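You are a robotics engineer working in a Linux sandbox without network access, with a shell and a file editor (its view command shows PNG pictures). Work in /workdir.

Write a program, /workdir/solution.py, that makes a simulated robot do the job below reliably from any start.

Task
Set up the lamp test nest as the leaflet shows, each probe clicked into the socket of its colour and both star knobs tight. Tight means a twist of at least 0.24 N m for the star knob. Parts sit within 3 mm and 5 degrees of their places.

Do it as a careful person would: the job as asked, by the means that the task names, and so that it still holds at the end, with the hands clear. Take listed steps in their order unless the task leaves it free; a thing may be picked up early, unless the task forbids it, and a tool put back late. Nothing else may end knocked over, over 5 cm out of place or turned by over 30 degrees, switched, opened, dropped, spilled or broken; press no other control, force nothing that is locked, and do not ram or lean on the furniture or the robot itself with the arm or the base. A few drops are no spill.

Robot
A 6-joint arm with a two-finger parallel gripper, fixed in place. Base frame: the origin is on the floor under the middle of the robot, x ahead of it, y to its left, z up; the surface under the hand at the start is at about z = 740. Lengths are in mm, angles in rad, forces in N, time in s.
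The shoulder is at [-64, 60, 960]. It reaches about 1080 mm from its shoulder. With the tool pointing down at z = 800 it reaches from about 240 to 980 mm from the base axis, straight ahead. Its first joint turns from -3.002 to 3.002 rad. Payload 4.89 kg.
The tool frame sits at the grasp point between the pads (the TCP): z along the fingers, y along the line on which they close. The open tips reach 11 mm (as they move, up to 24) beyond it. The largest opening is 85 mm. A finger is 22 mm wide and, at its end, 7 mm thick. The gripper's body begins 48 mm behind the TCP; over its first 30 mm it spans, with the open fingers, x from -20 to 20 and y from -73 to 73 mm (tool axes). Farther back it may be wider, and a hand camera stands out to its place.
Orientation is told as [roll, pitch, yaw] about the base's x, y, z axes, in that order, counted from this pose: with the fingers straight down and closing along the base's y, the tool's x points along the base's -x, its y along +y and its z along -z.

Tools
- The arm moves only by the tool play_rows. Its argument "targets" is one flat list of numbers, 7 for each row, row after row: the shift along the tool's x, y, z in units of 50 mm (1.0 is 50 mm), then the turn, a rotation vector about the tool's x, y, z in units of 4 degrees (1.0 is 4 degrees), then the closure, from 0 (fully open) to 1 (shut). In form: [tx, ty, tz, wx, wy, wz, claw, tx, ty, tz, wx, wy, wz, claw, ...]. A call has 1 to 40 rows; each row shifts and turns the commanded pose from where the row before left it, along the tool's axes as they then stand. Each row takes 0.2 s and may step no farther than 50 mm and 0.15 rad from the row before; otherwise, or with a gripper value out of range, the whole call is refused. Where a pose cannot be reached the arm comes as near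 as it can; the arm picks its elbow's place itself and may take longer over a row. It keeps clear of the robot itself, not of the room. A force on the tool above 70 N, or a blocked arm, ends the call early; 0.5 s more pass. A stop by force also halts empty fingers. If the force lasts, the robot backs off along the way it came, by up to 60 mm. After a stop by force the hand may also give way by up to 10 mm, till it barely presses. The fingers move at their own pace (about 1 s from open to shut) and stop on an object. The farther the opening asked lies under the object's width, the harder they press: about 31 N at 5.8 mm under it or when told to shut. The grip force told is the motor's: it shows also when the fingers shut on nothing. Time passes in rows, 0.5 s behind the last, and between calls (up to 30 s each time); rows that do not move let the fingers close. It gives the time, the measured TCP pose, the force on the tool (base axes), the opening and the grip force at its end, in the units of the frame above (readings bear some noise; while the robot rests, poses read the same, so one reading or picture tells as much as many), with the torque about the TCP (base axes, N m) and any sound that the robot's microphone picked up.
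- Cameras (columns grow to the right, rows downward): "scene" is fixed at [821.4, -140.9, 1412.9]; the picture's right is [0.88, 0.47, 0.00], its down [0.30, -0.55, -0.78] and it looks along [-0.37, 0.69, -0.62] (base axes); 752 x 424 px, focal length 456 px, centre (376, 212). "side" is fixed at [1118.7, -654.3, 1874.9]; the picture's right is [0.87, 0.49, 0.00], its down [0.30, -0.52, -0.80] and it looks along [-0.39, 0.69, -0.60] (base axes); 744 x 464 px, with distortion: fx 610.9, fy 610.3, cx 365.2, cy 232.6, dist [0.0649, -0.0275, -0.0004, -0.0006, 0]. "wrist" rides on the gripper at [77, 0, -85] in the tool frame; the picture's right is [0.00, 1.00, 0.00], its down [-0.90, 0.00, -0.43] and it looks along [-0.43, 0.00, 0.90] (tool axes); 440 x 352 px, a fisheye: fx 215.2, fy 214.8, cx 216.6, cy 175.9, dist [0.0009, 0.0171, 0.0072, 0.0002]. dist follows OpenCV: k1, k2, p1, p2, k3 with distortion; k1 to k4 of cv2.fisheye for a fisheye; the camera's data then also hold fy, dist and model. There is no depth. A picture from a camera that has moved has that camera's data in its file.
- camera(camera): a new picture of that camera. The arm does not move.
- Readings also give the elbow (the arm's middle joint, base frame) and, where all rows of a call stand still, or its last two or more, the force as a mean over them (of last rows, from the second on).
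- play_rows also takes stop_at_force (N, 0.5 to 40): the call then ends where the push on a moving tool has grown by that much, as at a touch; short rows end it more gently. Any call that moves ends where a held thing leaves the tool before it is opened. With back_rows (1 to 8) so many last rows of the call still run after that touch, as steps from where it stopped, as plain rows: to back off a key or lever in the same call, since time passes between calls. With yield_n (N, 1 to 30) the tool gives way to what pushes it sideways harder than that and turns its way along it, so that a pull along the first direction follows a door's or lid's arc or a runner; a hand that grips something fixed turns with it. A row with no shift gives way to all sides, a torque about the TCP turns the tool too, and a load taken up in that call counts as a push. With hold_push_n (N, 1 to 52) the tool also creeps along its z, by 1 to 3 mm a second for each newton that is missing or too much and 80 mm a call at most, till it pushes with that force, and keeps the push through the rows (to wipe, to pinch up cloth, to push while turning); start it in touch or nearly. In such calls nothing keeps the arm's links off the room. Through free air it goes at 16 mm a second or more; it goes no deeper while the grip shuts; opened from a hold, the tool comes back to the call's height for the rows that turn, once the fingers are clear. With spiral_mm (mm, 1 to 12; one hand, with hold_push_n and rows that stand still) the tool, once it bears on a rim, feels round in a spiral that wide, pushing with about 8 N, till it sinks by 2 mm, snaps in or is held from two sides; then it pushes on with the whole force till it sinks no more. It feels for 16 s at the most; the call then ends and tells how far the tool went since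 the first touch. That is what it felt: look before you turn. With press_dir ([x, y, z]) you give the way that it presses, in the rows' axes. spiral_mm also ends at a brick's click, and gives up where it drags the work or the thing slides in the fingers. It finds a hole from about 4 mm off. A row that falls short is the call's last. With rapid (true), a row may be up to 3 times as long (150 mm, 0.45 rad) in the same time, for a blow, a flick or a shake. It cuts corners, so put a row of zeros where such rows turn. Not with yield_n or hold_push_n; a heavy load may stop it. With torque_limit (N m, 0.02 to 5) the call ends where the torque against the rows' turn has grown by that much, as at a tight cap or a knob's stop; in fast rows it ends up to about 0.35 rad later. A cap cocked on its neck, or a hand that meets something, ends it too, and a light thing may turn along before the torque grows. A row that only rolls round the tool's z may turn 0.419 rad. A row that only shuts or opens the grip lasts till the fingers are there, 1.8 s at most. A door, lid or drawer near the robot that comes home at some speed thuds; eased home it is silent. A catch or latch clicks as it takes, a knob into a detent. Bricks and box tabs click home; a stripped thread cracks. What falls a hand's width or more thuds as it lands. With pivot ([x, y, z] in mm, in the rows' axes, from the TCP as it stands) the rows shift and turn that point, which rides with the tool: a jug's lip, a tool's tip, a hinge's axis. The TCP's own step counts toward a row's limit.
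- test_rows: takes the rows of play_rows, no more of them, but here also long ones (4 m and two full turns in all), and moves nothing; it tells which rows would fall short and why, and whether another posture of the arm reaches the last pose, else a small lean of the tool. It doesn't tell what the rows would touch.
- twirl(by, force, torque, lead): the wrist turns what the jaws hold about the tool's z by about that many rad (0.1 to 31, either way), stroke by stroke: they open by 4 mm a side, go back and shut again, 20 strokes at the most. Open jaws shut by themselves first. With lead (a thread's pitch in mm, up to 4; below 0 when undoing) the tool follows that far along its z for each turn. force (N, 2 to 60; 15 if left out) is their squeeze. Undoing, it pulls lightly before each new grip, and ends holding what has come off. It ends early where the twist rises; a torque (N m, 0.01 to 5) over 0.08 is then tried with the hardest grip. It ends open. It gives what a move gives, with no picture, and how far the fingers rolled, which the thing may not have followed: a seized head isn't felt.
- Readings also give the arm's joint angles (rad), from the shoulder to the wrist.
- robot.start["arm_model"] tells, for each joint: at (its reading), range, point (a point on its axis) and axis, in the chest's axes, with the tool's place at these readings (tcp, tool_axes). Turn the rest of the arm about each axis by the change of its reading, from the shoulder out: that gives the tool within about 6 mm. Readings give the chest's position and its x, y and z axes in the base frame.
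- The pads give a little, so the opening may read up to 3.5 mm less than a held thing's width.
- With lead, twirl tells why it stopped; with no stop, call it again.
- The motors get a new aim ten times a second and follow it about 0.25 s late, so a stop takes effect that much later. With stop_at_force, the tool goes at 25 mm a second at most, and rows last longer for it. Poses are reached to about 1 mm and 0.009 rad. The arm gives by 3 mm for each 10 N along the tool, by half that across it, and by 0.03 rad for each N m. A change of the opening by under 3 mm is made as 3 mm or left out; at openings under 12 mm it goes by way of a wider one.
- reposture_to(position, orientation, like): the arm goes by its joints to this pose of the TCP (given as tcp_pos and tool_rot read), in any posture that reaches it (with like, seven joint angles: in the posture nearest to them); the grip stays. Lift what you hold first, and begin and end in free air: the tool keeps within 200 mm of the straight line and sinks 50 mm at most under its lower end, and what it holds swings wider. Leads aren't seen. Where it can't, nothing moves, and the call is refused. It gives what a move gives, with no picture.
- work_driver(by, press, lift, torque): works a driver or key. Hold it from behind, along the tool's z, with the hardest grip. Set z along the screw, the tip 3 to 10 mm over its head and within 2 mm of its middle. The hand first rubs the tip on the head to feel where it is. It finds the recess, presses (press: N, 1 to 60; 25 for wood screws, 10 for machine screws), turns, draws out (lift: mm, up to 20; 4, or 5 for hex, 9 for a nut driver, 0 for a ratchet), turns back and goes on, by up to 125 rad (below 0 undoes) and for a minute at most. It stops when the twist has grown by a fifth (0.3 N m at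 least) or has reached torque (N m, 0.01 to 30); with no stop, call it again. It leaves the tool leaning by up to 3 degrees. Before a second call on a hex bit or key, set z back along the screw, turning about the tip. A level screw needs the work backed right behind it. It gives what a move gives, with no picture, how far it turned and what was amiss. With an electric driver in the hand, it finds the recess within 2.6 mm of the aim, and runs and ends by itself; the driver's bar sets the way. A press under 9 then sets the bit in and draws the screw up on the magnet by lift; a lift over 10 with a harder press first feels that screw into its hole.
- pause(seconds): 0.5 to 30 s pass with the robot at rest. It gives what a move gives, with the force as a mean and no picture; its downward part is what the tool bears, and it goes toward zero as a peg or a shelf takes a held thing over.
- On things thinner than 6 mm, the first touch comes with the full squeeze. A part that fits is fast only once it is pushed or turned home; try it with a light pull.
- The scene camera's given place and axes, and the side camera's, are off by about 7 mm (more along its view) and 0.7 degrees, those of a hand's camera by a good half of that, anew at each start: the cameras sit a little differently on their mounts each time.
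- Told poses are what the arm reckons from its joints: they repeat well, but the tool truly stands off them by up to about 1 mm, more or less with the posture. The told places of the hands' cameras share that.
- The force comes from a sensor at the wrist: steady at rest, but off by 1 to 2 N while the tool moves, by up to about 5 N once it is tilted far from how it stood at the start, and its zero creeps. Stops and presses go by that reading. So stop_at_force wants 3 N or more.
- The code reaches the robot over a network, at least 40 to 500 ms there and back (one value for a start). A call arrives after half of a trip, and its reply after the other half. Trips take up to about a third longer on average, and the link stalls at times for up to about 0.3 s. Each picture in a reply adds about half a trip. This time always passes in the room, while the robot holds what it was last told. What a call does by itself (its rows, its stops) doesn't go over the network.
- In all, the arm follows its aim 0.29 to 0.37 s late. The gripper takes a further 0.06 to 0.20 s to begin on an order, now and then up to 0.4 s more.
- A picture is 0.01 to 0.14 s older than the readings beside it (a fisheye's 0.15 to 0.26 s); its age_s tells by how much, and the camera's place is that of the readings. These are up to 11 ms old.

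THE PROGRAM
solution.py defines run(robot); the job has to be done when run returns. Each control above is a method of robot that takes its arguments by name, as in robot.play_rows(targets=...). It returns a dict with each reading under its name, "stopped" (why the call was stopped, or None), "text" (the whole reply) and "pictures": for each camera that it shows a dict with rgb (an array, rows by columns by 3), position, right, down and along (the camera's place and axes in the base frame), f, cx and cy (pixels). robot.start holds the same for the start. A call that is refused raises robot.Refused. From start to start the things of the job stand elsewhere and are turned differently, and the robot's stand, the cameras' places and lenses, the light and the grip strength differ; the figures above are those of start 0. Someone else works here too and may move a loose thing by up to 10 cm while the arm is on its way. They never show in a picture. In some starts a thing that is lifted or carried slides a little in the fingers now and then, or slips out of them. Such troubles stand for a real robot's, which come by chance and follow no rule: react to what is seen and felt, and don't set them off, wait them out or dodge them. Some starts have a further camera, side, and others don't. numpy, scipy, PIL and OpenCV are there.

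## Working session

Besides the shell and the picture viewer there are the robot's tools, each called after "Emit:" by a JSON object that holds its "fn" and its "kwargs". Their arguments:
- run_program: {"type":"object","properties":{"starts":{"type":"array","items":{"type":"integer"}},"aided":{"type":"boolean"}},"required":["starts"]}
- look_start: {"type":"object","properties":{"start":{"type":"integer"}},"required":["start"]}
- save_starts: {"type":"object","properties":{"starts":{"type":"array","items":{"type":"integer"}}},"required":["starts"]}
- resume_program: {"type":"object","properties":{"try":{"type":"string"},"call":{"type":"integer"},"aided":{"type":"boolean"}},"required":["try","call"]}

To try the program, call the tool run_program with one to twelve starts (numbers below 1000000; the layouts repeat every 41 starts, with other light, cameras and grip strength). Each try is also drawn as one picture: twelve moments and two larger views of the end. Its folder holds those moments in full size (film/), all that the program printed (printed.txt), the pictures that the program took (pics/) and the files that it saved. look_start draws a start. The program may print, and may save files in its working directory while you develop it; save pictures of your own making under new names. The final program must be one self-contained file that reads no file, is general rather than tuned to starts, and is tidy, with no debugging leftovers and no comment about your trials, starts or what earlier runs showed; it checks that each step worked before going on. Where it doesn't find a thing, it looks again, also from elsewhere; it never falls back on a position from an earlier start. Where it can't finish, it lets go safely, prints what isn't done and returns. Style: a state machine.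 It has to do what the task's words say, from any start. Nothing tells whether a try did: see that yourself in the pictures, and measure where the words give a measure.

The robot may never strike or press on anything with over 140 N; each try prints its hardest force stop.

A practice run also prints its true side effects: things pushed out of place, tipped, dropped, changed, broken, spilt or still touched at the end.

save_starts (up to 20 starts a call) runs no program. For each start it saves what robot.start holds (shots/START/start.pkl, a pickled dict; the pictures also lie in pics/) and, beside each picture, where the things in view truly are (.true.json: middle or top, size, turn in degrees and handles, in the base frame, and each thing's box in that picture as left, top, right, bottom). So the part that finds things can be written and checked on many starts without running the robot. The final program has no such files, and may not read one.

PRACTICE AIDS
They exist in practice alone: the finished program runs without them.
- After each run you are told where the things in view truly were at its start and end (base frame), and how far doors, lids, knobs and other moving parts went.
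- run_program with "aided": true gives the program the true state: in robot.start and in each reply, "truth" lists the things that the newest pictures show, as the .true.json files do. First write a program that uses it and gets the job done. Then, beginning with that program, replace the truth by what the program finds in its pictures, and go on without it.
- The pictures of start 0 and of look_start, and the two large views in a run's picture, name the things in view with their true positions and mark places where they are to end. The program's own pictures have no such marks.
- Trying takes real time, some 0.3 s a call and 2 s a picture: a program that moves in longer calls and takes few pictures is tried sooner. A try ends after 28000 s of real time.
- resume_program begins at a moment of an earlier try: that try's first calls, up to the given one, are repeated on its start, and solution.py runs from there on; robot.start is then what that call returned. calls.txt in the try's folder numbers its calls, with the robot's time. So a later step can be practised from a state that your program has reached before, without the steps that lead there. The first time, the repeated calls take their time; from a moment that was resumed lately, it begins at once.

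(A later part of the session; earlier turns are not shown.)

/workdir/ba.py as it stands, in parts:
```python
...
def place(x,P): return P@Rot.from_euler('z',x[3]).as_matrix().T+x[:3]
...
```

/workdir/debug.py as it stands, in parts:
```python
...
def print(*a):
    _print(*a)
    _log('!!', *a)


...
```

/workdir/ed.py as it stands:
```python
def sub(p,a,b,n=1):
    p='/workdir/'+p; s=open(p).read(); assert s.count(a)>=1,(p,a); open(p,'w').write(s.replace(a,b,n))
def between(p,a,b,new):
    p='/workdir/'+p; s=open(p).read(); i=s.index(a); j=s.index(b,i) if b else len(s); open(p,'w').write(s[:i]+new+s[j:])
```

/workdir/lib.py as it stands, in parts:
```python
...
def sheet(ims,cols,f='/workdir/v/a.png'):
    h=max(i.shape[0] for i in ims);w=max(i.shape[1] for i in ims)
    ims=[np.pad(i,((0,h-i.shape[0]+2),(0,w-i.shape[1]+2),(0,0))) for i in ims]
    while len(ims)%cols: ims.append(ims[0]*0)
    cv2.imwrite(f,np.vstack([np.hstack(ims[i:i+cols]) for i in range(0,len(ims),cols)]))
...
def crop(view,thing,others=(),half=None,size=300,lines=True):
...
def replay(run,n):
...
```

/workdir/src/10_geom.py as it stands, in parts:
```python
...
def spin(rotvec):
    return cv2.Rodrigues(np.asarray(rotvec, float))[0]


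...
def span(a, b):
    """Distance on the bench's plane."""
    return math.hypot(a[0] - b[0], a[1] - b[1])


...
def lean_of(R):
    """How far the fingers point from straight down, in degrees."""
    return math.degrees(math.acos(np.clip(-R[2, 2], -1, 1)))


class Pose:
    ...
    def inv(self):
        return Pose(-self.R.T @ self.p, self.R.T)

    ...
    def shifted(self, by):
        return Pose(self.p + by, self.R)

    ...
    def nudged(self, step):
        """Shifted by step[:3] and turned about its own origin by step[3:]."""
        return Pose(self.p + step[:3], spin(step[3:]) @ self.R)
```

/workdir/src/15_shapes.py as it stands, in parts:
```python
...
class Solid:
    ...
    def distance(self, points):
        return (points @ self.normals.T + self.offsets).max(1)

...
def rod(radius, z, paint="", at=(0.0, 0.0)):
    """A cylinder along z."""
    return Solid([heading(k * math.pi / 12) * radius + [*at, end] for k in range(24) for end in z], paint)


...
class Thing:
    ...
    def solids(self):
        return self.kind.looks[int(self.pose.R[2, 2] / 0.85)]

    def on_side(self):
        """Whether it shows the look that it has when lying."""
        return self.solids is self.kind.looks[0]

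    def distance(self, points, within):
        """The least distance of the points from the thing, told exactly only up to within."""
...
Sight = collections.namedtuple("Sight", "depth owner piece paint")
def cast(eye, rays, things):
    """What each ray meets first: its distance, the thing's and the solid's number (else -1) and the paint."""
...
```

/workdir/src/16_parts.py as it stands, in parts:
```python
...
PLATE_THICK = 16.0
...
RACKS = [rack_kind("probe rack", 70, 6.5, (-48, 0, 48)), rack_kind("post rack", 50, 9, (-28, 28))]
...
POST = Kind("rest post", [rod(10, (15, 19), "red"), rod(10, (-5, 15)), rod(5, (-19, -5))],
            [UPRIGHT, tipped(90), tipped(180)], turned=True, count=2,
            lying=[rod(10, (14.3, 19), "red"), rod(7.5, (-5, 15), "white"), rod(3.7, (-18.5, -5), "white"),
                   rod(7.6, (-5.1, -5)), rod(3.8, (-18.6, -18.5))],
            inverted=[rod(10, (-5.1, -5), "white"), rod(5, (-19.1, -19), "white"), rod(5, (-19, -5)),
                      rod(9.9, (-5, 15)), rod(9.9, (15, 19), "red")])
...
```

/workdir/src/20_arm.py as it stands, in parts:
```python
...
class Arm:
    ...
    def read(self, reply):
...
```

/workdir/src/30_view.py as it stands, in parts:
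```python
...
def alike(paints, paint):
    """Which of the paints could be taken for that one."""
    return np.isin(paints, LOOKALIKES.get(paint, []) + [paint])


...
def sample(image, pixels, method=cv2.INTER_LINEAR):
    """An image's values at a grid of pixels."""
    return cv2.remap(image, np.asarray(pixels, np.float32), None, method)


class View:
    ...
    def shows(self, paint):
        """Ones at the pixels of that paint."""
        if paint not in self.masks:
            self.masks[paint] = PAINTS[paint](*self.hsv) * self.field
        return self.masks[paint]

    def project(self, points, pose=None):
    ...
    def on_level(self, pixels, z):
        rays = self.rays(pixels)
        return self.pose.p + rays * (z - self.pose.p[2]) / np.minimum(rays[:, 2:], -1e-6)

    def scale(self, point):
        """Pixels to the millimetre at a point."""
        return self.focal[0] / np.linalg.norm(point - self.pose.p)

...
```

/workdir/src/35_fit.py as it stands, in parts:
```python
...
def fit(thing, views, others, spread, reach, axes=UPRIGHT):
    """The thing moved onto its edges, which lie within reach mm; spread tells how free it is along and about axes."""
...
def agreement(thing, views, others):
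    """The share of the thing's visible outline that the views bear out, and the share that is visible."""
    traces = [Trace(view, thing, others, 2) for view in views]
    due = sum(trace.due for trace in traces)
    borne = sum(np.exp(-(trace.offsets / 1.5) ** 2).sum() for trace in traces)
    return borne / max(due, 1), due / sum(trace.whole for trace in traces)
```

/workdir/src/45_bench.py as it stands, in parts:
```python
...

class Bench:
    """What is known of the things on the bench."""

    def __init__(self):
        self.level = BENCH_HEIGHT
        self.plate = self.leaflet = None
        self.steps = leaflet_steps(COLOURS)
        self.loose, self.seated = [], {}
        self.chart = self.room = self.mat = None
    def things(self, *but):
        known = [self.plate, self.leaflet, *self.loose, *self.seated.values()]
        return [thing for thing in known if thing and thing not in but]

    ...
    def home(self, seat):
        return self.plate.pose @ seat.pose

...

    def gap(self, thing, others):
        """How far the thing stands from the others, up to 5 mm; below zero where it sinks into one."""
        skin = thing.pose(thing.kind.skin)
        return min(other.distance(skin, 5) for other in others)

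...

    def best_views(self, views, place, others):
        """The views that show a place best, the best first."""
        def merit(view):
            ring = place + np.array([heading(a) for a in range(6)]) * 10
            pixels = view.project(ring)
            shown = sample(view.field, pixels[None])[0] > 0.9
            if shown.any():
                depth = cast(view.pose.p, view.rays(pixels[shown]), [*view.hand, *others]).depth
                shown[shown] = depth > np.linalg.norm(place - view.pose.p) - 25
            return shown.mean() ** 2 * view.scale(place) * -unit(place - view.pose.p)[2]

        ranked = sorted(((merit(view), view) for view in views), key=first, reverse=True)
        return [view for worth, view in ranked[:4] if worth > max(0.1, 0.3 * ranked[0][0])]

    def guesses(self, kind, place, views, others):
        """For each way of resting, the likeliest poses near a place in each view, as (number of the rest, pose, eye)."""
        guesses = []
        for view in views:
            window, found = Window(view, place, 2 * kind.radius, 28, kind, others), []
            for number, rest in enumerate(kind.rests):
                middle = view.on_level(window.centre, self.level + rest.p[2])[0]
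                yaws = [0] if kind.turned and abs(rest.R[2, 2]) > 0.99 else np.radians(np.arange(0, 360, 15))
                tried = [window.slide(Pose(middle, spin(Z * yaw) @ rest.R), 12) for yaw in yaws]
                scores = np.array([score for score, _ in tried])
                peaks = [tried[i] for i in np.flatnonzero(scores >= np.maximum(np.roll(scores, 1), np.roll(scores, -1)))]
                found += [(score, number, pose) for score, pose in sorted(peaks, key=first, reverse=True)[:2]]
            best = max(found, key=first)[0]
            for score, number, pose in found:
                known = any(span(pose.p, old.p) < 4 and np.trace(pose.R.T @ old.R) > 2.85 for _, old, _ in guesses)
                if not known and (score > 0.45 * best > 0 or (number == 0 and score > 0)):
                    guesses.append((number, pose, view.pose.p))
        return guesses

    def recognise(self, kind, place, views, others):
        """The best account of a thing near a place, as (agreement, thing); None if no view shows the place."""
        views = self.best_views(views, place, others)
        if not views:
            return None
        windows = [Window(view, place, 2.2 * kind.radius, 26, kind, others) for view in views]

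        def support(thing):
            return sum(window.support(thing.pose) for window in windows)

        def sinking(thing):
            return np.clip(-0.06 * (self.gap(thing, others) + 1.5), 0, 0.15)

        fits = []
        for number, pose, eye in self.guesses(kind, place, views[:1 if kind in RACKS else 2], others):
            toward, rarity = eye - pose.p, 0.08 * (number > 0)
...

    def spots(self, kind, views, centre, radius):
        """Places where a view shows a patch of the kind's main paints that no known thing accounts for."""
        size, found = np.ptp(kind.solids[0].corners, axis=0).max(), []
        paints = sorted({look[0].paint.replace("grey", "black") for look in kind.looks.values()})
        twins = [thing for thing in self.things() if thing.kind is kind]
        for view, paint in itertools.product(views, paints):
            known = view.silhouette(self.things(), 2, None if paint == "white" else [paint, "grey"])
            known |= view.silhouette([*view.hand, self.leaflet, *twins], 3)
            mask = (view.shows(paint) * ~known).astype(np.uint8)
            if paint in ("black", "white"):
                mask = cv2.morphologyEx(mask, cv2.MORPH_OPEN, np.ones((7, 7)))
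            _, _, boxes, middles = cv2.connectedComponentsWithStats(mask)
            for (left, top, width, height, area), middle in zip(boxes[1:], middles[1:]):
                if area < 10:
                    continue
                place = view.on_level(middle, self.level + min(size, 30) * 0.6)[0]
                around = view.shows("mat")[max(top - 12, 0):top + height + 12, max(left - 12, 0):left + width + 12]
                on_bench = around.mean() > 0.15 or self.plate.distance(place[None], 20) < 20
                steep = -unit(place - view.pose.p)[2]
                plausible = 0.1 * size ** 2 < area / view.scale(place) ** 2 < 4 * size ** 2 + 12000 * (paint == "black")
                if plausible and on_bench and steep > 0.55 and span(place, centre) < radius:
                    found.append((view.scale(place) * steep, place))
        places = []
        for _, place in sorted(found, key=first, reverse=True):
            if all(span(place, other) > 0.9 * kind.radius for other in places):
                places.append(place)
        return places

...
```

View /workdir/v/a.png

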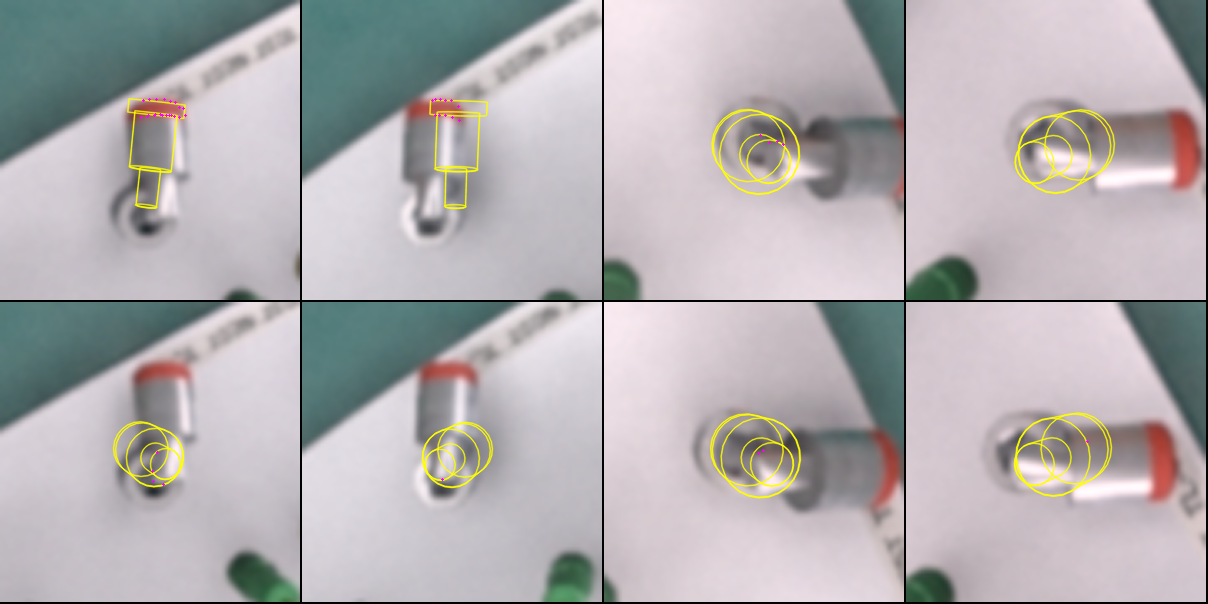

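```bash
cd /workdir; cp -r src old/src_dev20; python3 - <<'E'
from ed import *
s=open('src/45_bench.py').read()
tail=s[s.index('class Bench:'):]
head='''# ---------------------------------------------------------------- recognising a loose thing

RESTING = (8, 8, 0.4, 0.008, 0.008, 0.4)
LEANING = (8, 8, 6, 0.35, 0.35, 0.4)
SETTLED = (2, 2, 2, 0.1, 0.1, 0.1)
SEATED = (2, 2, 4, 0.02, 0.02, 0.05)
SURE = 0.6


class Window:
    """A coarse grid of rays round a place in a view, and what it shows that other things don't account for."""

    def __init__(self, view, place, radius, cells, kind, others):
        self.view, self.kind = view, kind
        self.centre, self.step = view.project(place)[0], radius * view.scale(place) / cells
        steps = np.arange(-cells, cells + 1) * self.step
        pixels = np.stack(np.meshgrid(steps, steps), -1) + self.centre
        self.rays = view.rays(pixels.clip(0, view.field.shape[::-1])).reshape(len(steps), len(steps), 3)
        self.behind = self.sight([*view.hand, *others])
        field = sample(view.field, pixels)
        shown = field * (self.behind.depth > np.linalg.norm(place - view.pose.p) - kind.radius)
        bare = (self.behind.owner >= 0) & (self.behind.paint == "")
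        self.evidence = {paint: (2 * sample(view.shows(paint), pixels) - 1) * shown
                         * ~alike(self.behind.paint, paint) * ~(bare & (paint == "white")) for paint in kind.paints}
        self.ground = np.where(self.behind.owner >= len(view.hand), field, sample(view.shows("vivid"), pixels))

    def sight(self, things, margin=0):
        rays = self.rays[margin:len(self.rays) - margin, margin:len(self.rays) - margin]
        return Sight(*(layer.reshape(rays.shape[:2]) for layer in cast(self.view.pose.p, rays.reshape(-1, 3), things)))

    def support(self, thing):
        """How much of the thing's paint is seen, less how much is missing, in square millimetres."""
        sight, area = self.sight([thing]), (self.step / self.view.scale(thing.pose.p)) ** 2
        in_front = sight.depth < self.behind.depth + 3
        return area * sum(evidence[in_front & (sight.paint == paint)].sum() for paint, evidence in self.evidence.items())

    def framed(self, thing):
        """The share of the ground round the thing that shows the mat, a coloured part or something known."""
        inside = (self.sight([thing]).owner == 0).astype(np.uint8)
        ring = cv2.dilate(inside, np.ones((7, 7))) > cv2.dilate(inside, np.ones((3, 3)))
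        return self.ground[ring].sum() / max(ring.sum(), 1)

    def slide(self, pose, margin):
        """The best level shift of a pose that begins in the window's middle, as (score, pose)."""
        paints, score = self.sight([Thing(self.kind, pose)], margin).paint, np.zeros((2 * margin + 1,) * 2)
        for paint in sorted(set(paints.flat) - {""}):
            inside, evidence = (paints == paint).astype(np.float32), self.evidence[paint]
            ring = cv2.dilate(inside, np.ones((3, 3))) - inside
            score += cv2.matchTemplate(evidence, inside, cv2.TM_CCORR)
            score -= cv2.matchTemplate(evidence.clip(0), ring, cv2.TM_CCORR)
        shift = np.array(np.unravel_index(score.argmax(), score.shape))[::-1] - margin
        return score.max(), Pose(self.view.on_level(self.centre + shift * self.step, pose.p[2])[0], pose.R)


class Scrutiny:
    """Weighs, by some views, the poses that a thing of one kind could have near a place."""

    def __init__(self, kind, place, views, others, level):
        self.kind, self.place, self.views, self.others, self.level = kind, place, views, others, level
        self.windows = [Window(view, place, 2.2 * kind.radius, 26, kind, others) for view in views]
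        self.reach = 2.5 * kind.radius
        self.near = [other for other in others if other.distance(place[None], self.reach) < self.reach]

    def support(self, thing):
        return sum(window.support(thing) for window in self.windows)

    def gap(self, thing):
        """How far the thing stands from its neighbours, up to 20 mm; below zero where it sinks into one."""
        skin = thing.pose(self.kind.skin)
        return min([other.distance(skin, 20) for other in self.near], default=20)

    def height(self, thing):
        return thing.pose(self.kind.corners)[:, 2].min() - self.level

    def propped(self, thing):
        """Whether the thing bears on another one, and sinks into nothing."""
        return -3.5 < self.gap(thing) < 3 and self.height(thing) > -3.5

    def outlines(self, view):
        """For each way of resting, the poses that match one view best, as (number of the rest, pose)."""
        window, found = Window(view, self.place, 2 * self.kind.radius, 28, self.kind, self.others), []
        for number, rest in enumerate(self.kind.rests):
            middle = view.on_level(window.centre, self.level + rest.p[2])[0]
            yaws = [0] if self.kind.turned and abs(rest.R[2, 2]) > 0.99 else np.radians(np.arange(0, 360, 15))
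            tried = [window.slide(Pose(middle, spin(Z * yaw) @ rest.R), 12) for yaw in yaws]
            scores = np.array([score for score, _ in tried])
            peaks = [tried[i] for i in np.flatnonzero(scores >= np.maximum(np.roll(scores, 1), np.roll(scores, -1)))]
            found += [(score, number, pose) for score, pose in sorted(peaks, key=first, reverse=True)[:2]]
        best = max(found, key=first)[0]
        return [(number, pose) for score, number, pose in found if score > 0.45 * best > 0 or (number == 0 and score > 0)]

    def guesses(self):
        """Likely poses on the mat or on top of a neighbour, as (doubt, thing); rare rests are doubted."""
        guesses = []
        for view in self.views[:1 if self.kind in RACKS else 2]:
            for number, pose in self.outlines(view):
                toward = (view.pose.p - pose.p) / (view.pose.p - pose.p)[2]
                flat, *raised = (Thing(self.kind, pose.shifted(toward * lift)) for lift in (0, 10, PLATE_THICK, 22, 28))
                guess = max([flat, *filter(self.propped, raised)], key=self.support)
                if not any(np.linalg.norm(guess.pose.p - old.pose.p) < 4 and np.trace(pose.R.T @ old.pose.R) > 2.85
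                           for _, old in guesses):
                    guesses.append((0.08 * (number > 0), guess))
        return guesses

    def tumbled(self, thing, dice):
        """The thing nudged at random, in ever smaller steps, to where it shows best and just touches something."""
        middle = Pose(self.kind.solids[0].corners.mean(0))
        full = len(self.views) * sum(window.evidence[self.kind.solids[0].paint].clip(0).sum() for window in self.windows)
        spread = np.r_[[0.3 * self.kind.radius] * 3, [0.45] * 3]
        weight = 0.008 * len(self.views) * self.kind.radius ** 2

        def merit(trial):
            return self.support(trial) - weight * max(abs(min(self.gap(trial), self.height(trial))) - 1, 0)

        best = merit(thing)
        for size in np.geomspace(1, 0.08, 350):
            trial = Thing(self.kind, (thing.pose @ middle).nudged(dice.normal(size=6) * spread * size) @ middle.inv())
            best, thing = max((best, thing), (merit(trial), trial), key=first)
        return thing

    def rated(self, accounts):
        """The best of some (doubt, thing), as (sureness, thing): its outline is borne out and its paints are seen."""
        rated, areas = [], [self.support(thing) for _, thing in accounts]
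        for (doubt, thing), area in zip(accounts, areas):
            share, visible = agreement(thing, self.views, self.others)
            most = max(rival for rival, (_, other) in zip(areas, accounts) if other.on_side() == thing.on_side())
            doubt += 0.5 * min(1 - area / max(most, 1), 2)
            doubt += 1.5 * max(0.85 - max(window.framed(thing) for window in self.windows), 0)
            rated.append((share * min(1.0, visible / 0.12) - doubt, thing))
        DEBUG("rated", self.kind.name, [(round(r, 2), round(float(t.pose.R[2, 2]), 2)) for r, t in rated])
        return max(rated, key=first, default=(0.0, None))

    def verdict(self, seats):
        """The best account of the thing, as (sureness, thing): in one of the seats, at rest or leaning on something."""
        def fitted(doubt, thing, spread, reach):
            thing = fit(thing, self.views, self.others, spread, reach)
            return doubt + np.clip(-0.06 * (self.gap(thing) + 1.5), 0, 0.15), thing

        guesses = self.guesses()
        accounts = [(0.0, fit(Thing(self.kind, pose), self.views, self.others, SEATED, 6)) for pose in seats]
        accounts += [fitted(doubt, guess, RESTING, 5) for doubt, guess in guesses]
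        if not self.near or self.kind in RACKS or len(self.views) < 2:
            return self.rated(accounts)
        leaning = [fitted(doubt + 0.04, guess, LEANING, 6) for doubt, guess in guesses if self.gap(guess) < 5]
        accounts += [(doubt, thing) for doubt, thing in leaning if self.propped(thing)]
        best, dice = self.rated(accounts), np.random.default_rng(0)
        if best[0] > SURE:
            return best
        likely = sorted(((self.support(thing), thing) for _, thing in guesses + leaning), key=first, reverse=True)
        for area, thing in likely[:3]:
            if area > 0.06 * len(self.views) * self.kind.radius ** 2:
                accounts.append(fitted(0.12, self.tumbled(thing, dice), SETTLED, 3))
        return self.rated(accounts)


# ---------------------------------------------------------------- the bench

OUTLINE_SAG = 0.8
LIKELY = 0.42
FARTHEST_MOVE = 130.0


'''
head=head.replace('''        full = len(self.views) * sum(window.evidence[self.kind.solids[0].paint].clip(0).sum() for window in self.windows)\n''','')
a=tail.index('    def gap('); b=tail.index('    def best_views(')
tail=tail[:a]+tail[b:]
a=tail.index('    def guesses('); b=tail.index('    def spots(')
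tail=tail[:a]+'''    def recognise(self, kind, place, views, others):
        """The best account of a thing near a place, as (sureness, thing); None if no view shows the place."""
        views = self.best_views(views, place, others)
        seats = [self.home(seat).shifted(Z * np.mean(seat.caught)) for seat in self.seats()
                 if seat.kind is kind and seat not in self.seated and span(self.home(seat).p, place) < 25]
        return Scrutiny(kind, place, views, others, self.level).verdict(seats) if views else None

'''+tail[b:]
tail=tail.replace('SURE','LIKELY')
open('src/45_bench.py','w').write(head+tail)
sub('src/16_parts.py','rod(7.6, (-5.1, -5)),','rod(10, (14.2, 14.3)), rod(7.6, (-5.1, -5)),')
E
cat > r3.py <<'E'
from lib import *
import lib,time
ims=[]
def DEBUG(w,*a):
    if w=='rated': print('    ',[(float(x),y) for x,y in sorted(a[1],reverse=True)[:6]])
lib.DEBUG=DEBUG
p=np.array([567,298,772.])
for ns in ((100,101),(102,103),(100,101,102,103)):
    vs=[replay('023_start1074',n)[0] for n in ns]; b=replay('023_start1074',101)[1]; others=b.things(); t=time.process_time()
    r=b.recognise(POST,p+[-8,-3,-12],vs,others); print(ns,r[0],r[1].pose.p-p,180-lean_of(r[1].pose.R),time.process_time()-t)
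    for v in vs[:4]: ims.append(crop(v,r[1],others,half=45,size=300))
sheet(ims,4)
E
export OMP_NUM_THREADS=1 OPENBLAS_NUM_THREADS=1; python3 r3.py
```

```text
     [(0.39, -0.0), (0.25, 0.0)]
     [(0.51, -0.38), (0.41, -0.13), (0.38, -0.0), (0.24, 0.0), (-0.18, 0.21)]
(100, 101) 0.5078049675936115 [ 0.43 -0.5   0.06] 112.06301637301534 1.5827398590000001
     [(0.2, 0.0), (-0.44, -0.0)]
     [(0.41, -0.43), (-0.05, 0.0), (-0.41, -0.0)]
(102, 103) 0.4122449284442632 [-0.55 -0.52  0.51] 115.5273336612123 0.78520769
     [(0.2, -0.0)]
     [(0.44, -0.35), (0.01, -0.0)]
(100, 101, 102, 103) 0.4412896919259178 [ 0.09 -0.29  0.  ] 110.57978112183687 1.1712543499999999
```

View /workdir/v/a.png

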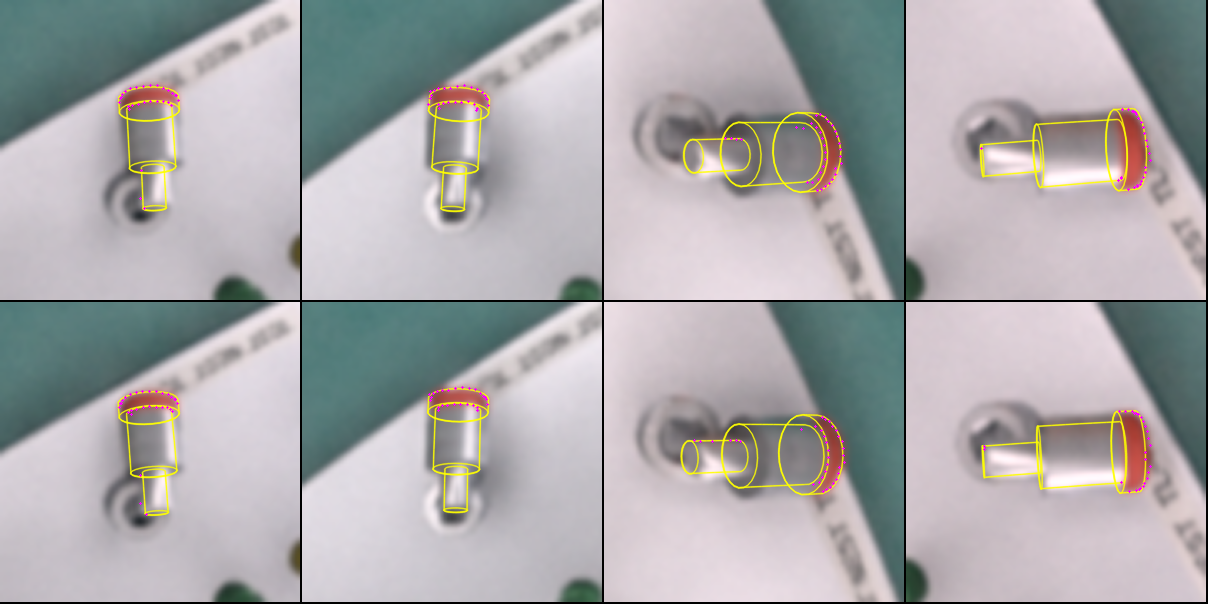

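```bash
cd /workdir && ls && wc -l src/*.py && cat src/45_bench.py
```

```text
__pycache__
ba.py
build.py
cal.pkl
debug.py
e1.py
e2.py
e3.py
e4.py
ed.py
exp_head.py
h1.py
h2.py
h3.py
h4.py
h5.py
h6.py
lib.py
lib0.py
m1.py
m2.py
m3.py
mc.py
mc2.py
old
pics
r2.py
r3.py
r4.py
r5.py
reg.py
runs
shots
show.py
solution.py
src
start0
summ.py
t1.py
t10.py
t11.py
t12.py
t2.py
t3.py
t4.py
t5.py
t6.py
t7.py
t8.py
t9.py
tr.py
v
x0.npy
   16 src/00_head.py
   87 src/10_geom.py
  125 src/15_shapes.py
   87 src/16_parts.py
  165 src/20_arm.py
  170 src/30_view.py
   89 src/35_fit.py
   50 src/40_plate.py
  283 src/45_bench.py
  286 src/50_plan.py
  405 src/60_job.py
 1763 total
# ---------------------------------------------------------------- recognising a loose thing

RESTING = (8, 8, 0.4, 0.008, 0.008, 0.4)
LEANING = (8, 8, 6, 0.35, 0.35, 0.4)
SETTLED = (2, 2, 2, 0.1, 0.1, 0.1)
SEATED = (2, 2, 4, 0.02, 0.02, 0.05)
SURE = 0.6


class Window:
    """A coarse grid of rays round a place in a view, and what it shows that other things don't account for."""

    def __init__(self, view, place, radius, cells, kind, others):
        self.view, self.kind = view, kind
        self.centre, self.step = view.project(place)[0], radius * view.scale(place) / cells
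        steps = np.arange(-cells, cells + 1) * self.step
        pixels = np.stack(np.meshgrid(steps, steps), -1) + self.centre
        self.rays = view.rays(pixels.clip(0, view.field.shape[::-1])).reshape(len(steps), len(steps), 3)
        self.behind = self.sight([*view.hand, *others])
        field = sample(view.field, pixels)
        shown = field * (self.behind.depth > np.linalg.norm(place - view.pose.p) - kind.radius)
        bare = (self.behind.owner >= 0) & (self.behind.paint == "")
        self.evidence = {paint: (2 * sample(view.shows(paint), pixels) - 1) * shown
                         * ~alike(self.behind.paint, paint) * ~(bare & (paint == "white")) for paint in kind.paints}
        self.ground = np.where(self.behind.owner >= len(view.hand), field, sample(view.shows("vivid"), pixels))

    def sight(self, things, margin=0):
        rays = self.rays[margin:len(self.rays) - margin, margin:len(self.rays) - margin]
        return Sight(*(layer.reshape(rays.shape[:2]) for layer in cast(self.view.pose.p, rays.reshape(-1, 3), things)))

    def support(self, thing):
        """How much of the thing's paint is seen, less how much is missing, in square millimetres."""
        sight, area = self.sight([thing]), (self.step / self.view.scale(thing.pose.p)) ** 2
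        in_front = sight.depth < self.behind.depth + 3
        return area * sum(evidence[in_front & (sight.paint == paint)].sum() for paint, evidence in self.evidence.items())

    def framed(self, thing):
        """The share of the ground round the thing that shows the mat, a coloured part or something known."""
        inside = (self.sight([thing]).owner == 0).astype(np.uint8)
        ring = cv2.dilate(inside, np.ones((7, 7))) > cv2.dilate(inside, np.ones((3, 3)))
        return self.ground[ring].sum() / max(ring.sum(), 1)

    def slide(self, pose, margin):
        """The best level shift of a pose that begins in the window's middle, as (score, pose)."""
        paints, score = self.sight([Thing(self.kind, pose)], margin).paint, np.zeros((2 * margin + 1,) * 2)
        for paint in sorted(set(paints.flat) - {""}):
            inside, evidence = (paints == paint).astype(np.float32), self.evidence[paint]
            ring = cv2.dilate(inside, np.ones((3, 3))) - inside
            score += cv2.matchTemplate(evidence, inside, cv2.TM_CCORR)
            score -= cv2.matchTemplate(evidence.clip(0), ring, cv2.TM_CCORR)
        shift = np.array(np.unravel_index(score.argmax(), score.shape))[::-1] - margin
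        return score.max(), Pose(self.view.on_level(self.centre + shift * self.step, pose.p[2])[0], pose.R)


class Scrutiny:
    """Weighs, by some views, the poses that a thing of one kind could have near a place."""

    def __init__(self, kind, place, views, others, level):
        self.kind, self.place, self.views, self.others, self.level = kind, place, views, others, level
        self.windows = [Window(view, place, 2.2 * kind.radius, 26, kind, others) for view in views]
        self.reach = 2.5 * kind.radius
        self.near = [other for other in others if other.distance(place[None], self.reach) < self.reach]

    def support(self, thing):
        return sum(window.support(thing) for window in self.windows)

    def gap(self, thing):
        """How far the thing stands from its neighbours, up to 20 mm; below zero where it sinks into one."""
        skin = thing.pose(self.kind.skin)
        return min([other.distance(skin, 20) for other in self.near], default=20)

    def height(self, thing):
        return thing.pose(self.kind.corners)[:, 2].min() - self.level

    def propped(self, thing):
        """Whether the thing bears on another one, and sinks into nothing."""
        return -3.5 < self.gap(thing) < 3 and self.height(thing) > -3.5

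    def outlines(self, view):
        """For each way of resting, the poses that match one view best, as (number of the rest, pose)."""
        window, found = Window(view, self.place, 2 * self.kind.radius, 28, self.kind, self.others), []
        for number, rest in enumerate(self.kind.rests):
            middle = view.on_level(window.centre, self.level + rest.p[2])[0]
            yaws = [0] if self.kind.turned and abs(rest.R[2, 2]) > 0.99 else np.radians(np.arange(0, 360, 15))
            tried = [window.slide(Pose(middle, spin(Z * yaw) @ rest.R), 12) for yaw in yaws]
            scores = np.array([score for score, _ in tried])
            peaks = [tried[i] for i in np.flatnonzero(scores >= np.maximum(np.roll(scores, 1), np.roll(scores, -1)))]
            found += [(score, number, pose) for score, pose in sorted(peaks, key=first, reverse=True)[:2]]
        best = max(found, key=first)[0]
        return [(number, pose) for score, number, pose in found if score > 0.45 * best > 0 or (number == 0 and score > 0)]

    def guesses(self):
        """Likely poses on the mat or on top of a neighbour, as (doubt, thing); rare rests are doubted."""
        guesses = []
        for view in self.views[:1 if self.kind in RACKS else 2]:
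            for number, pose in self.outlines(view):
                toward = (view.pose.p - pose.p) / (view.pose.p - pose.p)[2]
                flat, *raised = (Thing(self.kind, pose.shifted(toward * lift)) for lift in (0, 10, PLATE_THICK, 22, 28))
                guess = max([flat, *filter(self.propped, raised)], key=self.support)
                if not any(np.linalg.norm(guess.pose.p - old.pose.p) < 4 and np.trace(pose.R.T @ old.pose.R) > 2.85
                           for _, old in guesses):
                    guesses.append((0.08 * (number > 0), guess))
        return guesses

    def tumbled(self, thing, dice):
        """The thing nudged at random, in ever smaller steps, to where it shows best and just touches something."""
        middle = Pose(self.kind.solids[0].corners.mean(0))
        spread = np.r_[[0.3 * self.kind.radius] * 3, [0.45] * 3]
        weight = 0.008 * len(self.views) * self.kind.radius ** 2

        def merit(trial):
            return self.support(trial) - weight * max(abs(min(self.gap(trial), self.height(trial))) - 1, 0)

        best = merit(thing)
        for size in np.geomspace(1, 0.08, 350):
            trial = Thing(self.kind, (thing.pose @ middle).nudged(dice.normal(size=6) * spread * size) @ middle.inv())
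            best, thing = max((best, thing), (merit(trial), trial), key=first)
        return thing

    def rated(self, accounts):
        """The best of some (doubt, thing), as (sureness, thing): its outline is borne out and its paints are seen."""
        rated, areas = [], [self.support(thing) for _, thing in accounts]
        for (doubt, thing), area in zip(accounts, areas):
            share, visible = agreement(thing, self.views, self.others)
            most = max(rival for rival, (_, other) in zip(areas, accounts) if other.on_side() == thing.on_side())
            doubt += 0.5 * min(1 - area / max(most, 1), 2)
            doubt += 1.5 * max(0.85 - max(window.framed(thing) for window in self.windows), 0)
            rated.append((share * min(1.0, visible / 0.12) - doubt, thing))
        DEBUG("rated", self.kind.name, [(round(r, 2), round(float(t.pose.R[2, 2]), 2)) for r, t in rated])
        return max(rated, key=first, default=(0.0, None))

    def verdict(self, seats):
        """The best account of the thing, as (sureness, thing): in one of the seats, at rest or leaning on something."""
        def fitted(doubt, thing, spread, reach):
            thing = fit(thing, self.views, self.others, spread, reach)
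            return doubt + np.clip(-0.06 * (self.gap(thing) + 1.5), 0, 0.15), thing

        guesses = self.guesses()
        accounts = [(0.0, fit(Thing(self.kind, pose), self.views, self.others, SEATED, 6)) for pose in seats]
        accounts += [fitted(doubt, guess, RESTING, 5) for doubt, guess in guesses]
        if not self.near or self.kind in RACKS or len(self.views) < 2:
            return self.rated(accounts)
        leaning = [fitted(doubt + 0.04, guess, LEANING, 6) for doubt, guess in guesses if self.gap(guess) < 5]
        accounts += [(doubt, thing) for doubt, thing in leaning if self.propped(thing)]
        best, dice = self.rated(accounts), np.random.default_rng(0)
        if best[0] > SURE:
            return best
        likely = sorted(((self.support(thing), thing) for _, thing in guesses + leaning), key=first, reverse=True)
        for area, thing in likely[:3]:
            if area > 0.06 * len(self.views) * self.kind.radius ** 2:
                accounts.append(fitted(0.12, self.tumbled(thing, dice), SETTLED, 3))
        return self.rated(accounts)


# ---------------------------------------------------------------- the bench

OUTLINE_SAG = 0.8
LIKELY = 0.42
FARTHEST_MOVE = 130.0


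class Bench:
    """What is known of the things on the bench."""

    def __init__(self):
        self.level = BENCH_HEIGHT
        self.plate = self.leaflet = None
        self.steps = leaflet_steps(COLOURS)
        self.loose, self.seated = [], {}
        self.chart = self.room = self.mat = None

    def things(self, *but):
        known = [self.plate, self.leaflet, *self.loose, *self.seated.values()]
        return [thing for thing in known if thing and thing not in but]

    def seats(self):
        return [seat for step in self.steps for seat in step]

    def home(self, seat):
        return self.plate.pose @ seat.pose

    def stands_in(self, part, seat):
        """Whether a loose part has found its way into the seat."""
        off = self.home(seat).inv() @ part.pose
        square = off.R[2, 2] > 0.98 and (part.kind.turned or off.R[0, 0] > 0.98)
        return part.kind is seat.kind and square and math.hypot(*off.p[:2]) < 3

    def sits_right(self, seat, views, limit):
        """Whether the views show the seat's part square in its place, within so many millimetres."""
        plate = fit(self.plate, views, self.things(self.plate), ARM_ERROR, 3)
        home, others = plate.pose @ seat.pose, [plate, *self.things(self.seated[seat], self.plate)]
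        seen = fit(Thing(seat.kind, home), views, others, SEATED, 6)
        DEBUG("fit", "check", seen, home, views, others)
        off = home.inv() @ seen.pose
        near = np.linalg.norm(off.p + OUTLINE_SAG * Z) < limit and np.linalg.norm(rotvec_of(off.R)) < 0.08
        return near and agreement(seen, views, others)[0] > 0.4

    def map_room(self, views):
        """Charts where the mat lies, and how far each place is from anything unknown."""
        self.chart = Chart(self.plate.pose, (-800, 800), (-600, 600), 5.0)
        (mat,), weight = self.chart.shares(views, self.level, ["mat"], self.things())
        unknown = cv2.morphologyEx(((mat < 0.2) & (weight > 1e-3)).astype(np.uint8), cv2.MORPH_OPEN, np.ones((8, 8)))
        self.room = cv2.distanceTransform(1 - unknown, cv2.DIST_L2, 5) * self.chart.cell
        self.mat = (mat > 0.8) & (weight > 1e-2)

    def best_views(self, views, place, others):
        """The views that show a place best, the best first."""
        def merit(view):
            ring = place + np.array([heading(a) for a in range(6)]) * 10
            pixels = view.project(ring)
            shown = sample(view.field, pixels[None])[0] > 0.9
            if shown.any():
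                depth = cast(view.pose.p, view.rays(pixels[shown]), [*view.hand, *others]).depth
                shown[shown] = depth > np.linalg.norm(place - view.pose.p) - 25
            return shown.mean() ** 2 * view.scale(place) * -unit(place - view.pose.p)[2]

        ranked = sorted(((merit(view), view) for view in views), key=first, reverse=True)
        return [view for worth, view in ranked[:4] if worth > max(0.1, 0.3 * ranked[0][0])]

    def recognise(self, kind, place, views, others):
        """The best account of a thing near a place, as (sureness, thing); None if no view shows the place."""
        views = self.best_views(views, place, others)
        seats = [self.home(seat).shifted(Z * np.mean(seat.caught)) for seat in self.seats()
                 if seat.kind is kind and seat not in self.seated and span(self.home(seat).p, place) < 25]
        return Scrutiny(kind, place, views, others, self.level).verdict(seats) if views else None

    def spots(self, kind, views, centre, radius):
        """Places where a view shows a patch of the kind's main paints that no known thing accounts for."""
        size, found = np.ptp(kind.solids[0].corners, axis=0).max(), []
        paints = sorted({look[0].paint.replace("grey", "black") for look in kind.looks.values()})
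        twins = [thing for thing in self.things() if thing.kind is kind]
        for view, paint in itertools.product(views, paints):
            known = view.silhouette(self.things(), 2, None if paint == "white" else [paint, "grey"])
            known |= view.silhouette([*view.hand, self.leaflet, *twins], 3)
            mask = (view.shows(paint) * ~known).astype(np.uint8)
            if paint in ("black", "white"):
                mask = cv2.morphologyEx(mask, cv2.MORPH_OPEN, np.ones((7, 7)))
            _, _, boxes, middles = cv2.connectedComponentsWithStats(mask)
            for (left, top, width, height, area), middle in zip(boxes[1:], middles[1:]):
                if area < 10:
                    continue
                place = view.on_level(middle, self.level + min(size, 30) * 0.6)[0]
                around = view.shows("mat")[max(top - 12, 0):top + height + 12, max(left - 12, 0):left + width + 12]
                on_bench = around.mean() > 0.15 or self.plate.distance(place[None], 20) < 20
                steep = -unit(place - view.pose.p)[2]
                plausible = 0.1 * size ** 2 < area / view.scale(place) ** 2 < 4 * size ** 2 + 12000 * (paint == "black")
                if plausible and on_bench and steep > 0.55 and span(place, centre) < radius:
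                    found.append((view.scale(place) * steep, place))
        places = []
        for _, place in sorted(found, key=first, reverse=True):
            if all(span(place, other) > 0.9 * kind.radius for other in places):
                places.append(place)
        return places

    def update(self, views, centre, radius):
        """Measures anew the loose things within a radius of the centre, forgets those gone and adds those come."""
        for kind in LOOSE_KINDS:
            fresh = [thing for thing in self.seated.values() if thing.kind is kind]
            for thing in [thing for thing in self.loose if thing.kind is kind and span(thing.pose.p, centre) < radius]:
                result = self.recognise(kind, thing.pose.p, views, self.things(thing))
                if result and result[0] > LIKELY - 0.08:
                    thing.pose = result[1].pose
                    fresh.append(thing)
                elif result:
                    self.loose.remove(thing)
            while len(fresh) < kind.count:
                thing = self.discover(kind, views, centre, radius, fresh)
                if not thing:
                    break
                stale = [other for other in self.loose if other.kind is kind and other not in fresh
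                         and span(other.pose.p, thing.pose.p) < FARTHEST_MOVE]
                if stale and sum(other.kind is kind for other in self.things()) >= kind.count:
                    self.loose.remove(min(stale, key=lambda other: span(other.pose.p, thing.pose.p)))
                self.loose.append(thing)
                fresh.append(thing)

    def discover(self, kind, views, centre, radius, twins):
        """The surest thing of a kind, other than its twins, that the views show within a radius of the centre."""
        results = [self.recognise(kind, place, views, self.things()) for place in self.spots(kind, views, centre, radius)]
        sure = [(share, thing) for share, thing in filter(None, results)
                if share > LIKELY and all(span(thing.pose.p, twin.pose.p) > 0.7 * kind.radius for twin in twins)]
        DEBUG("found", kind.name, [round(share, 2) for share, _ in sure]) if sure else None
        return max(sure, key=first)[1] if sure else None
```

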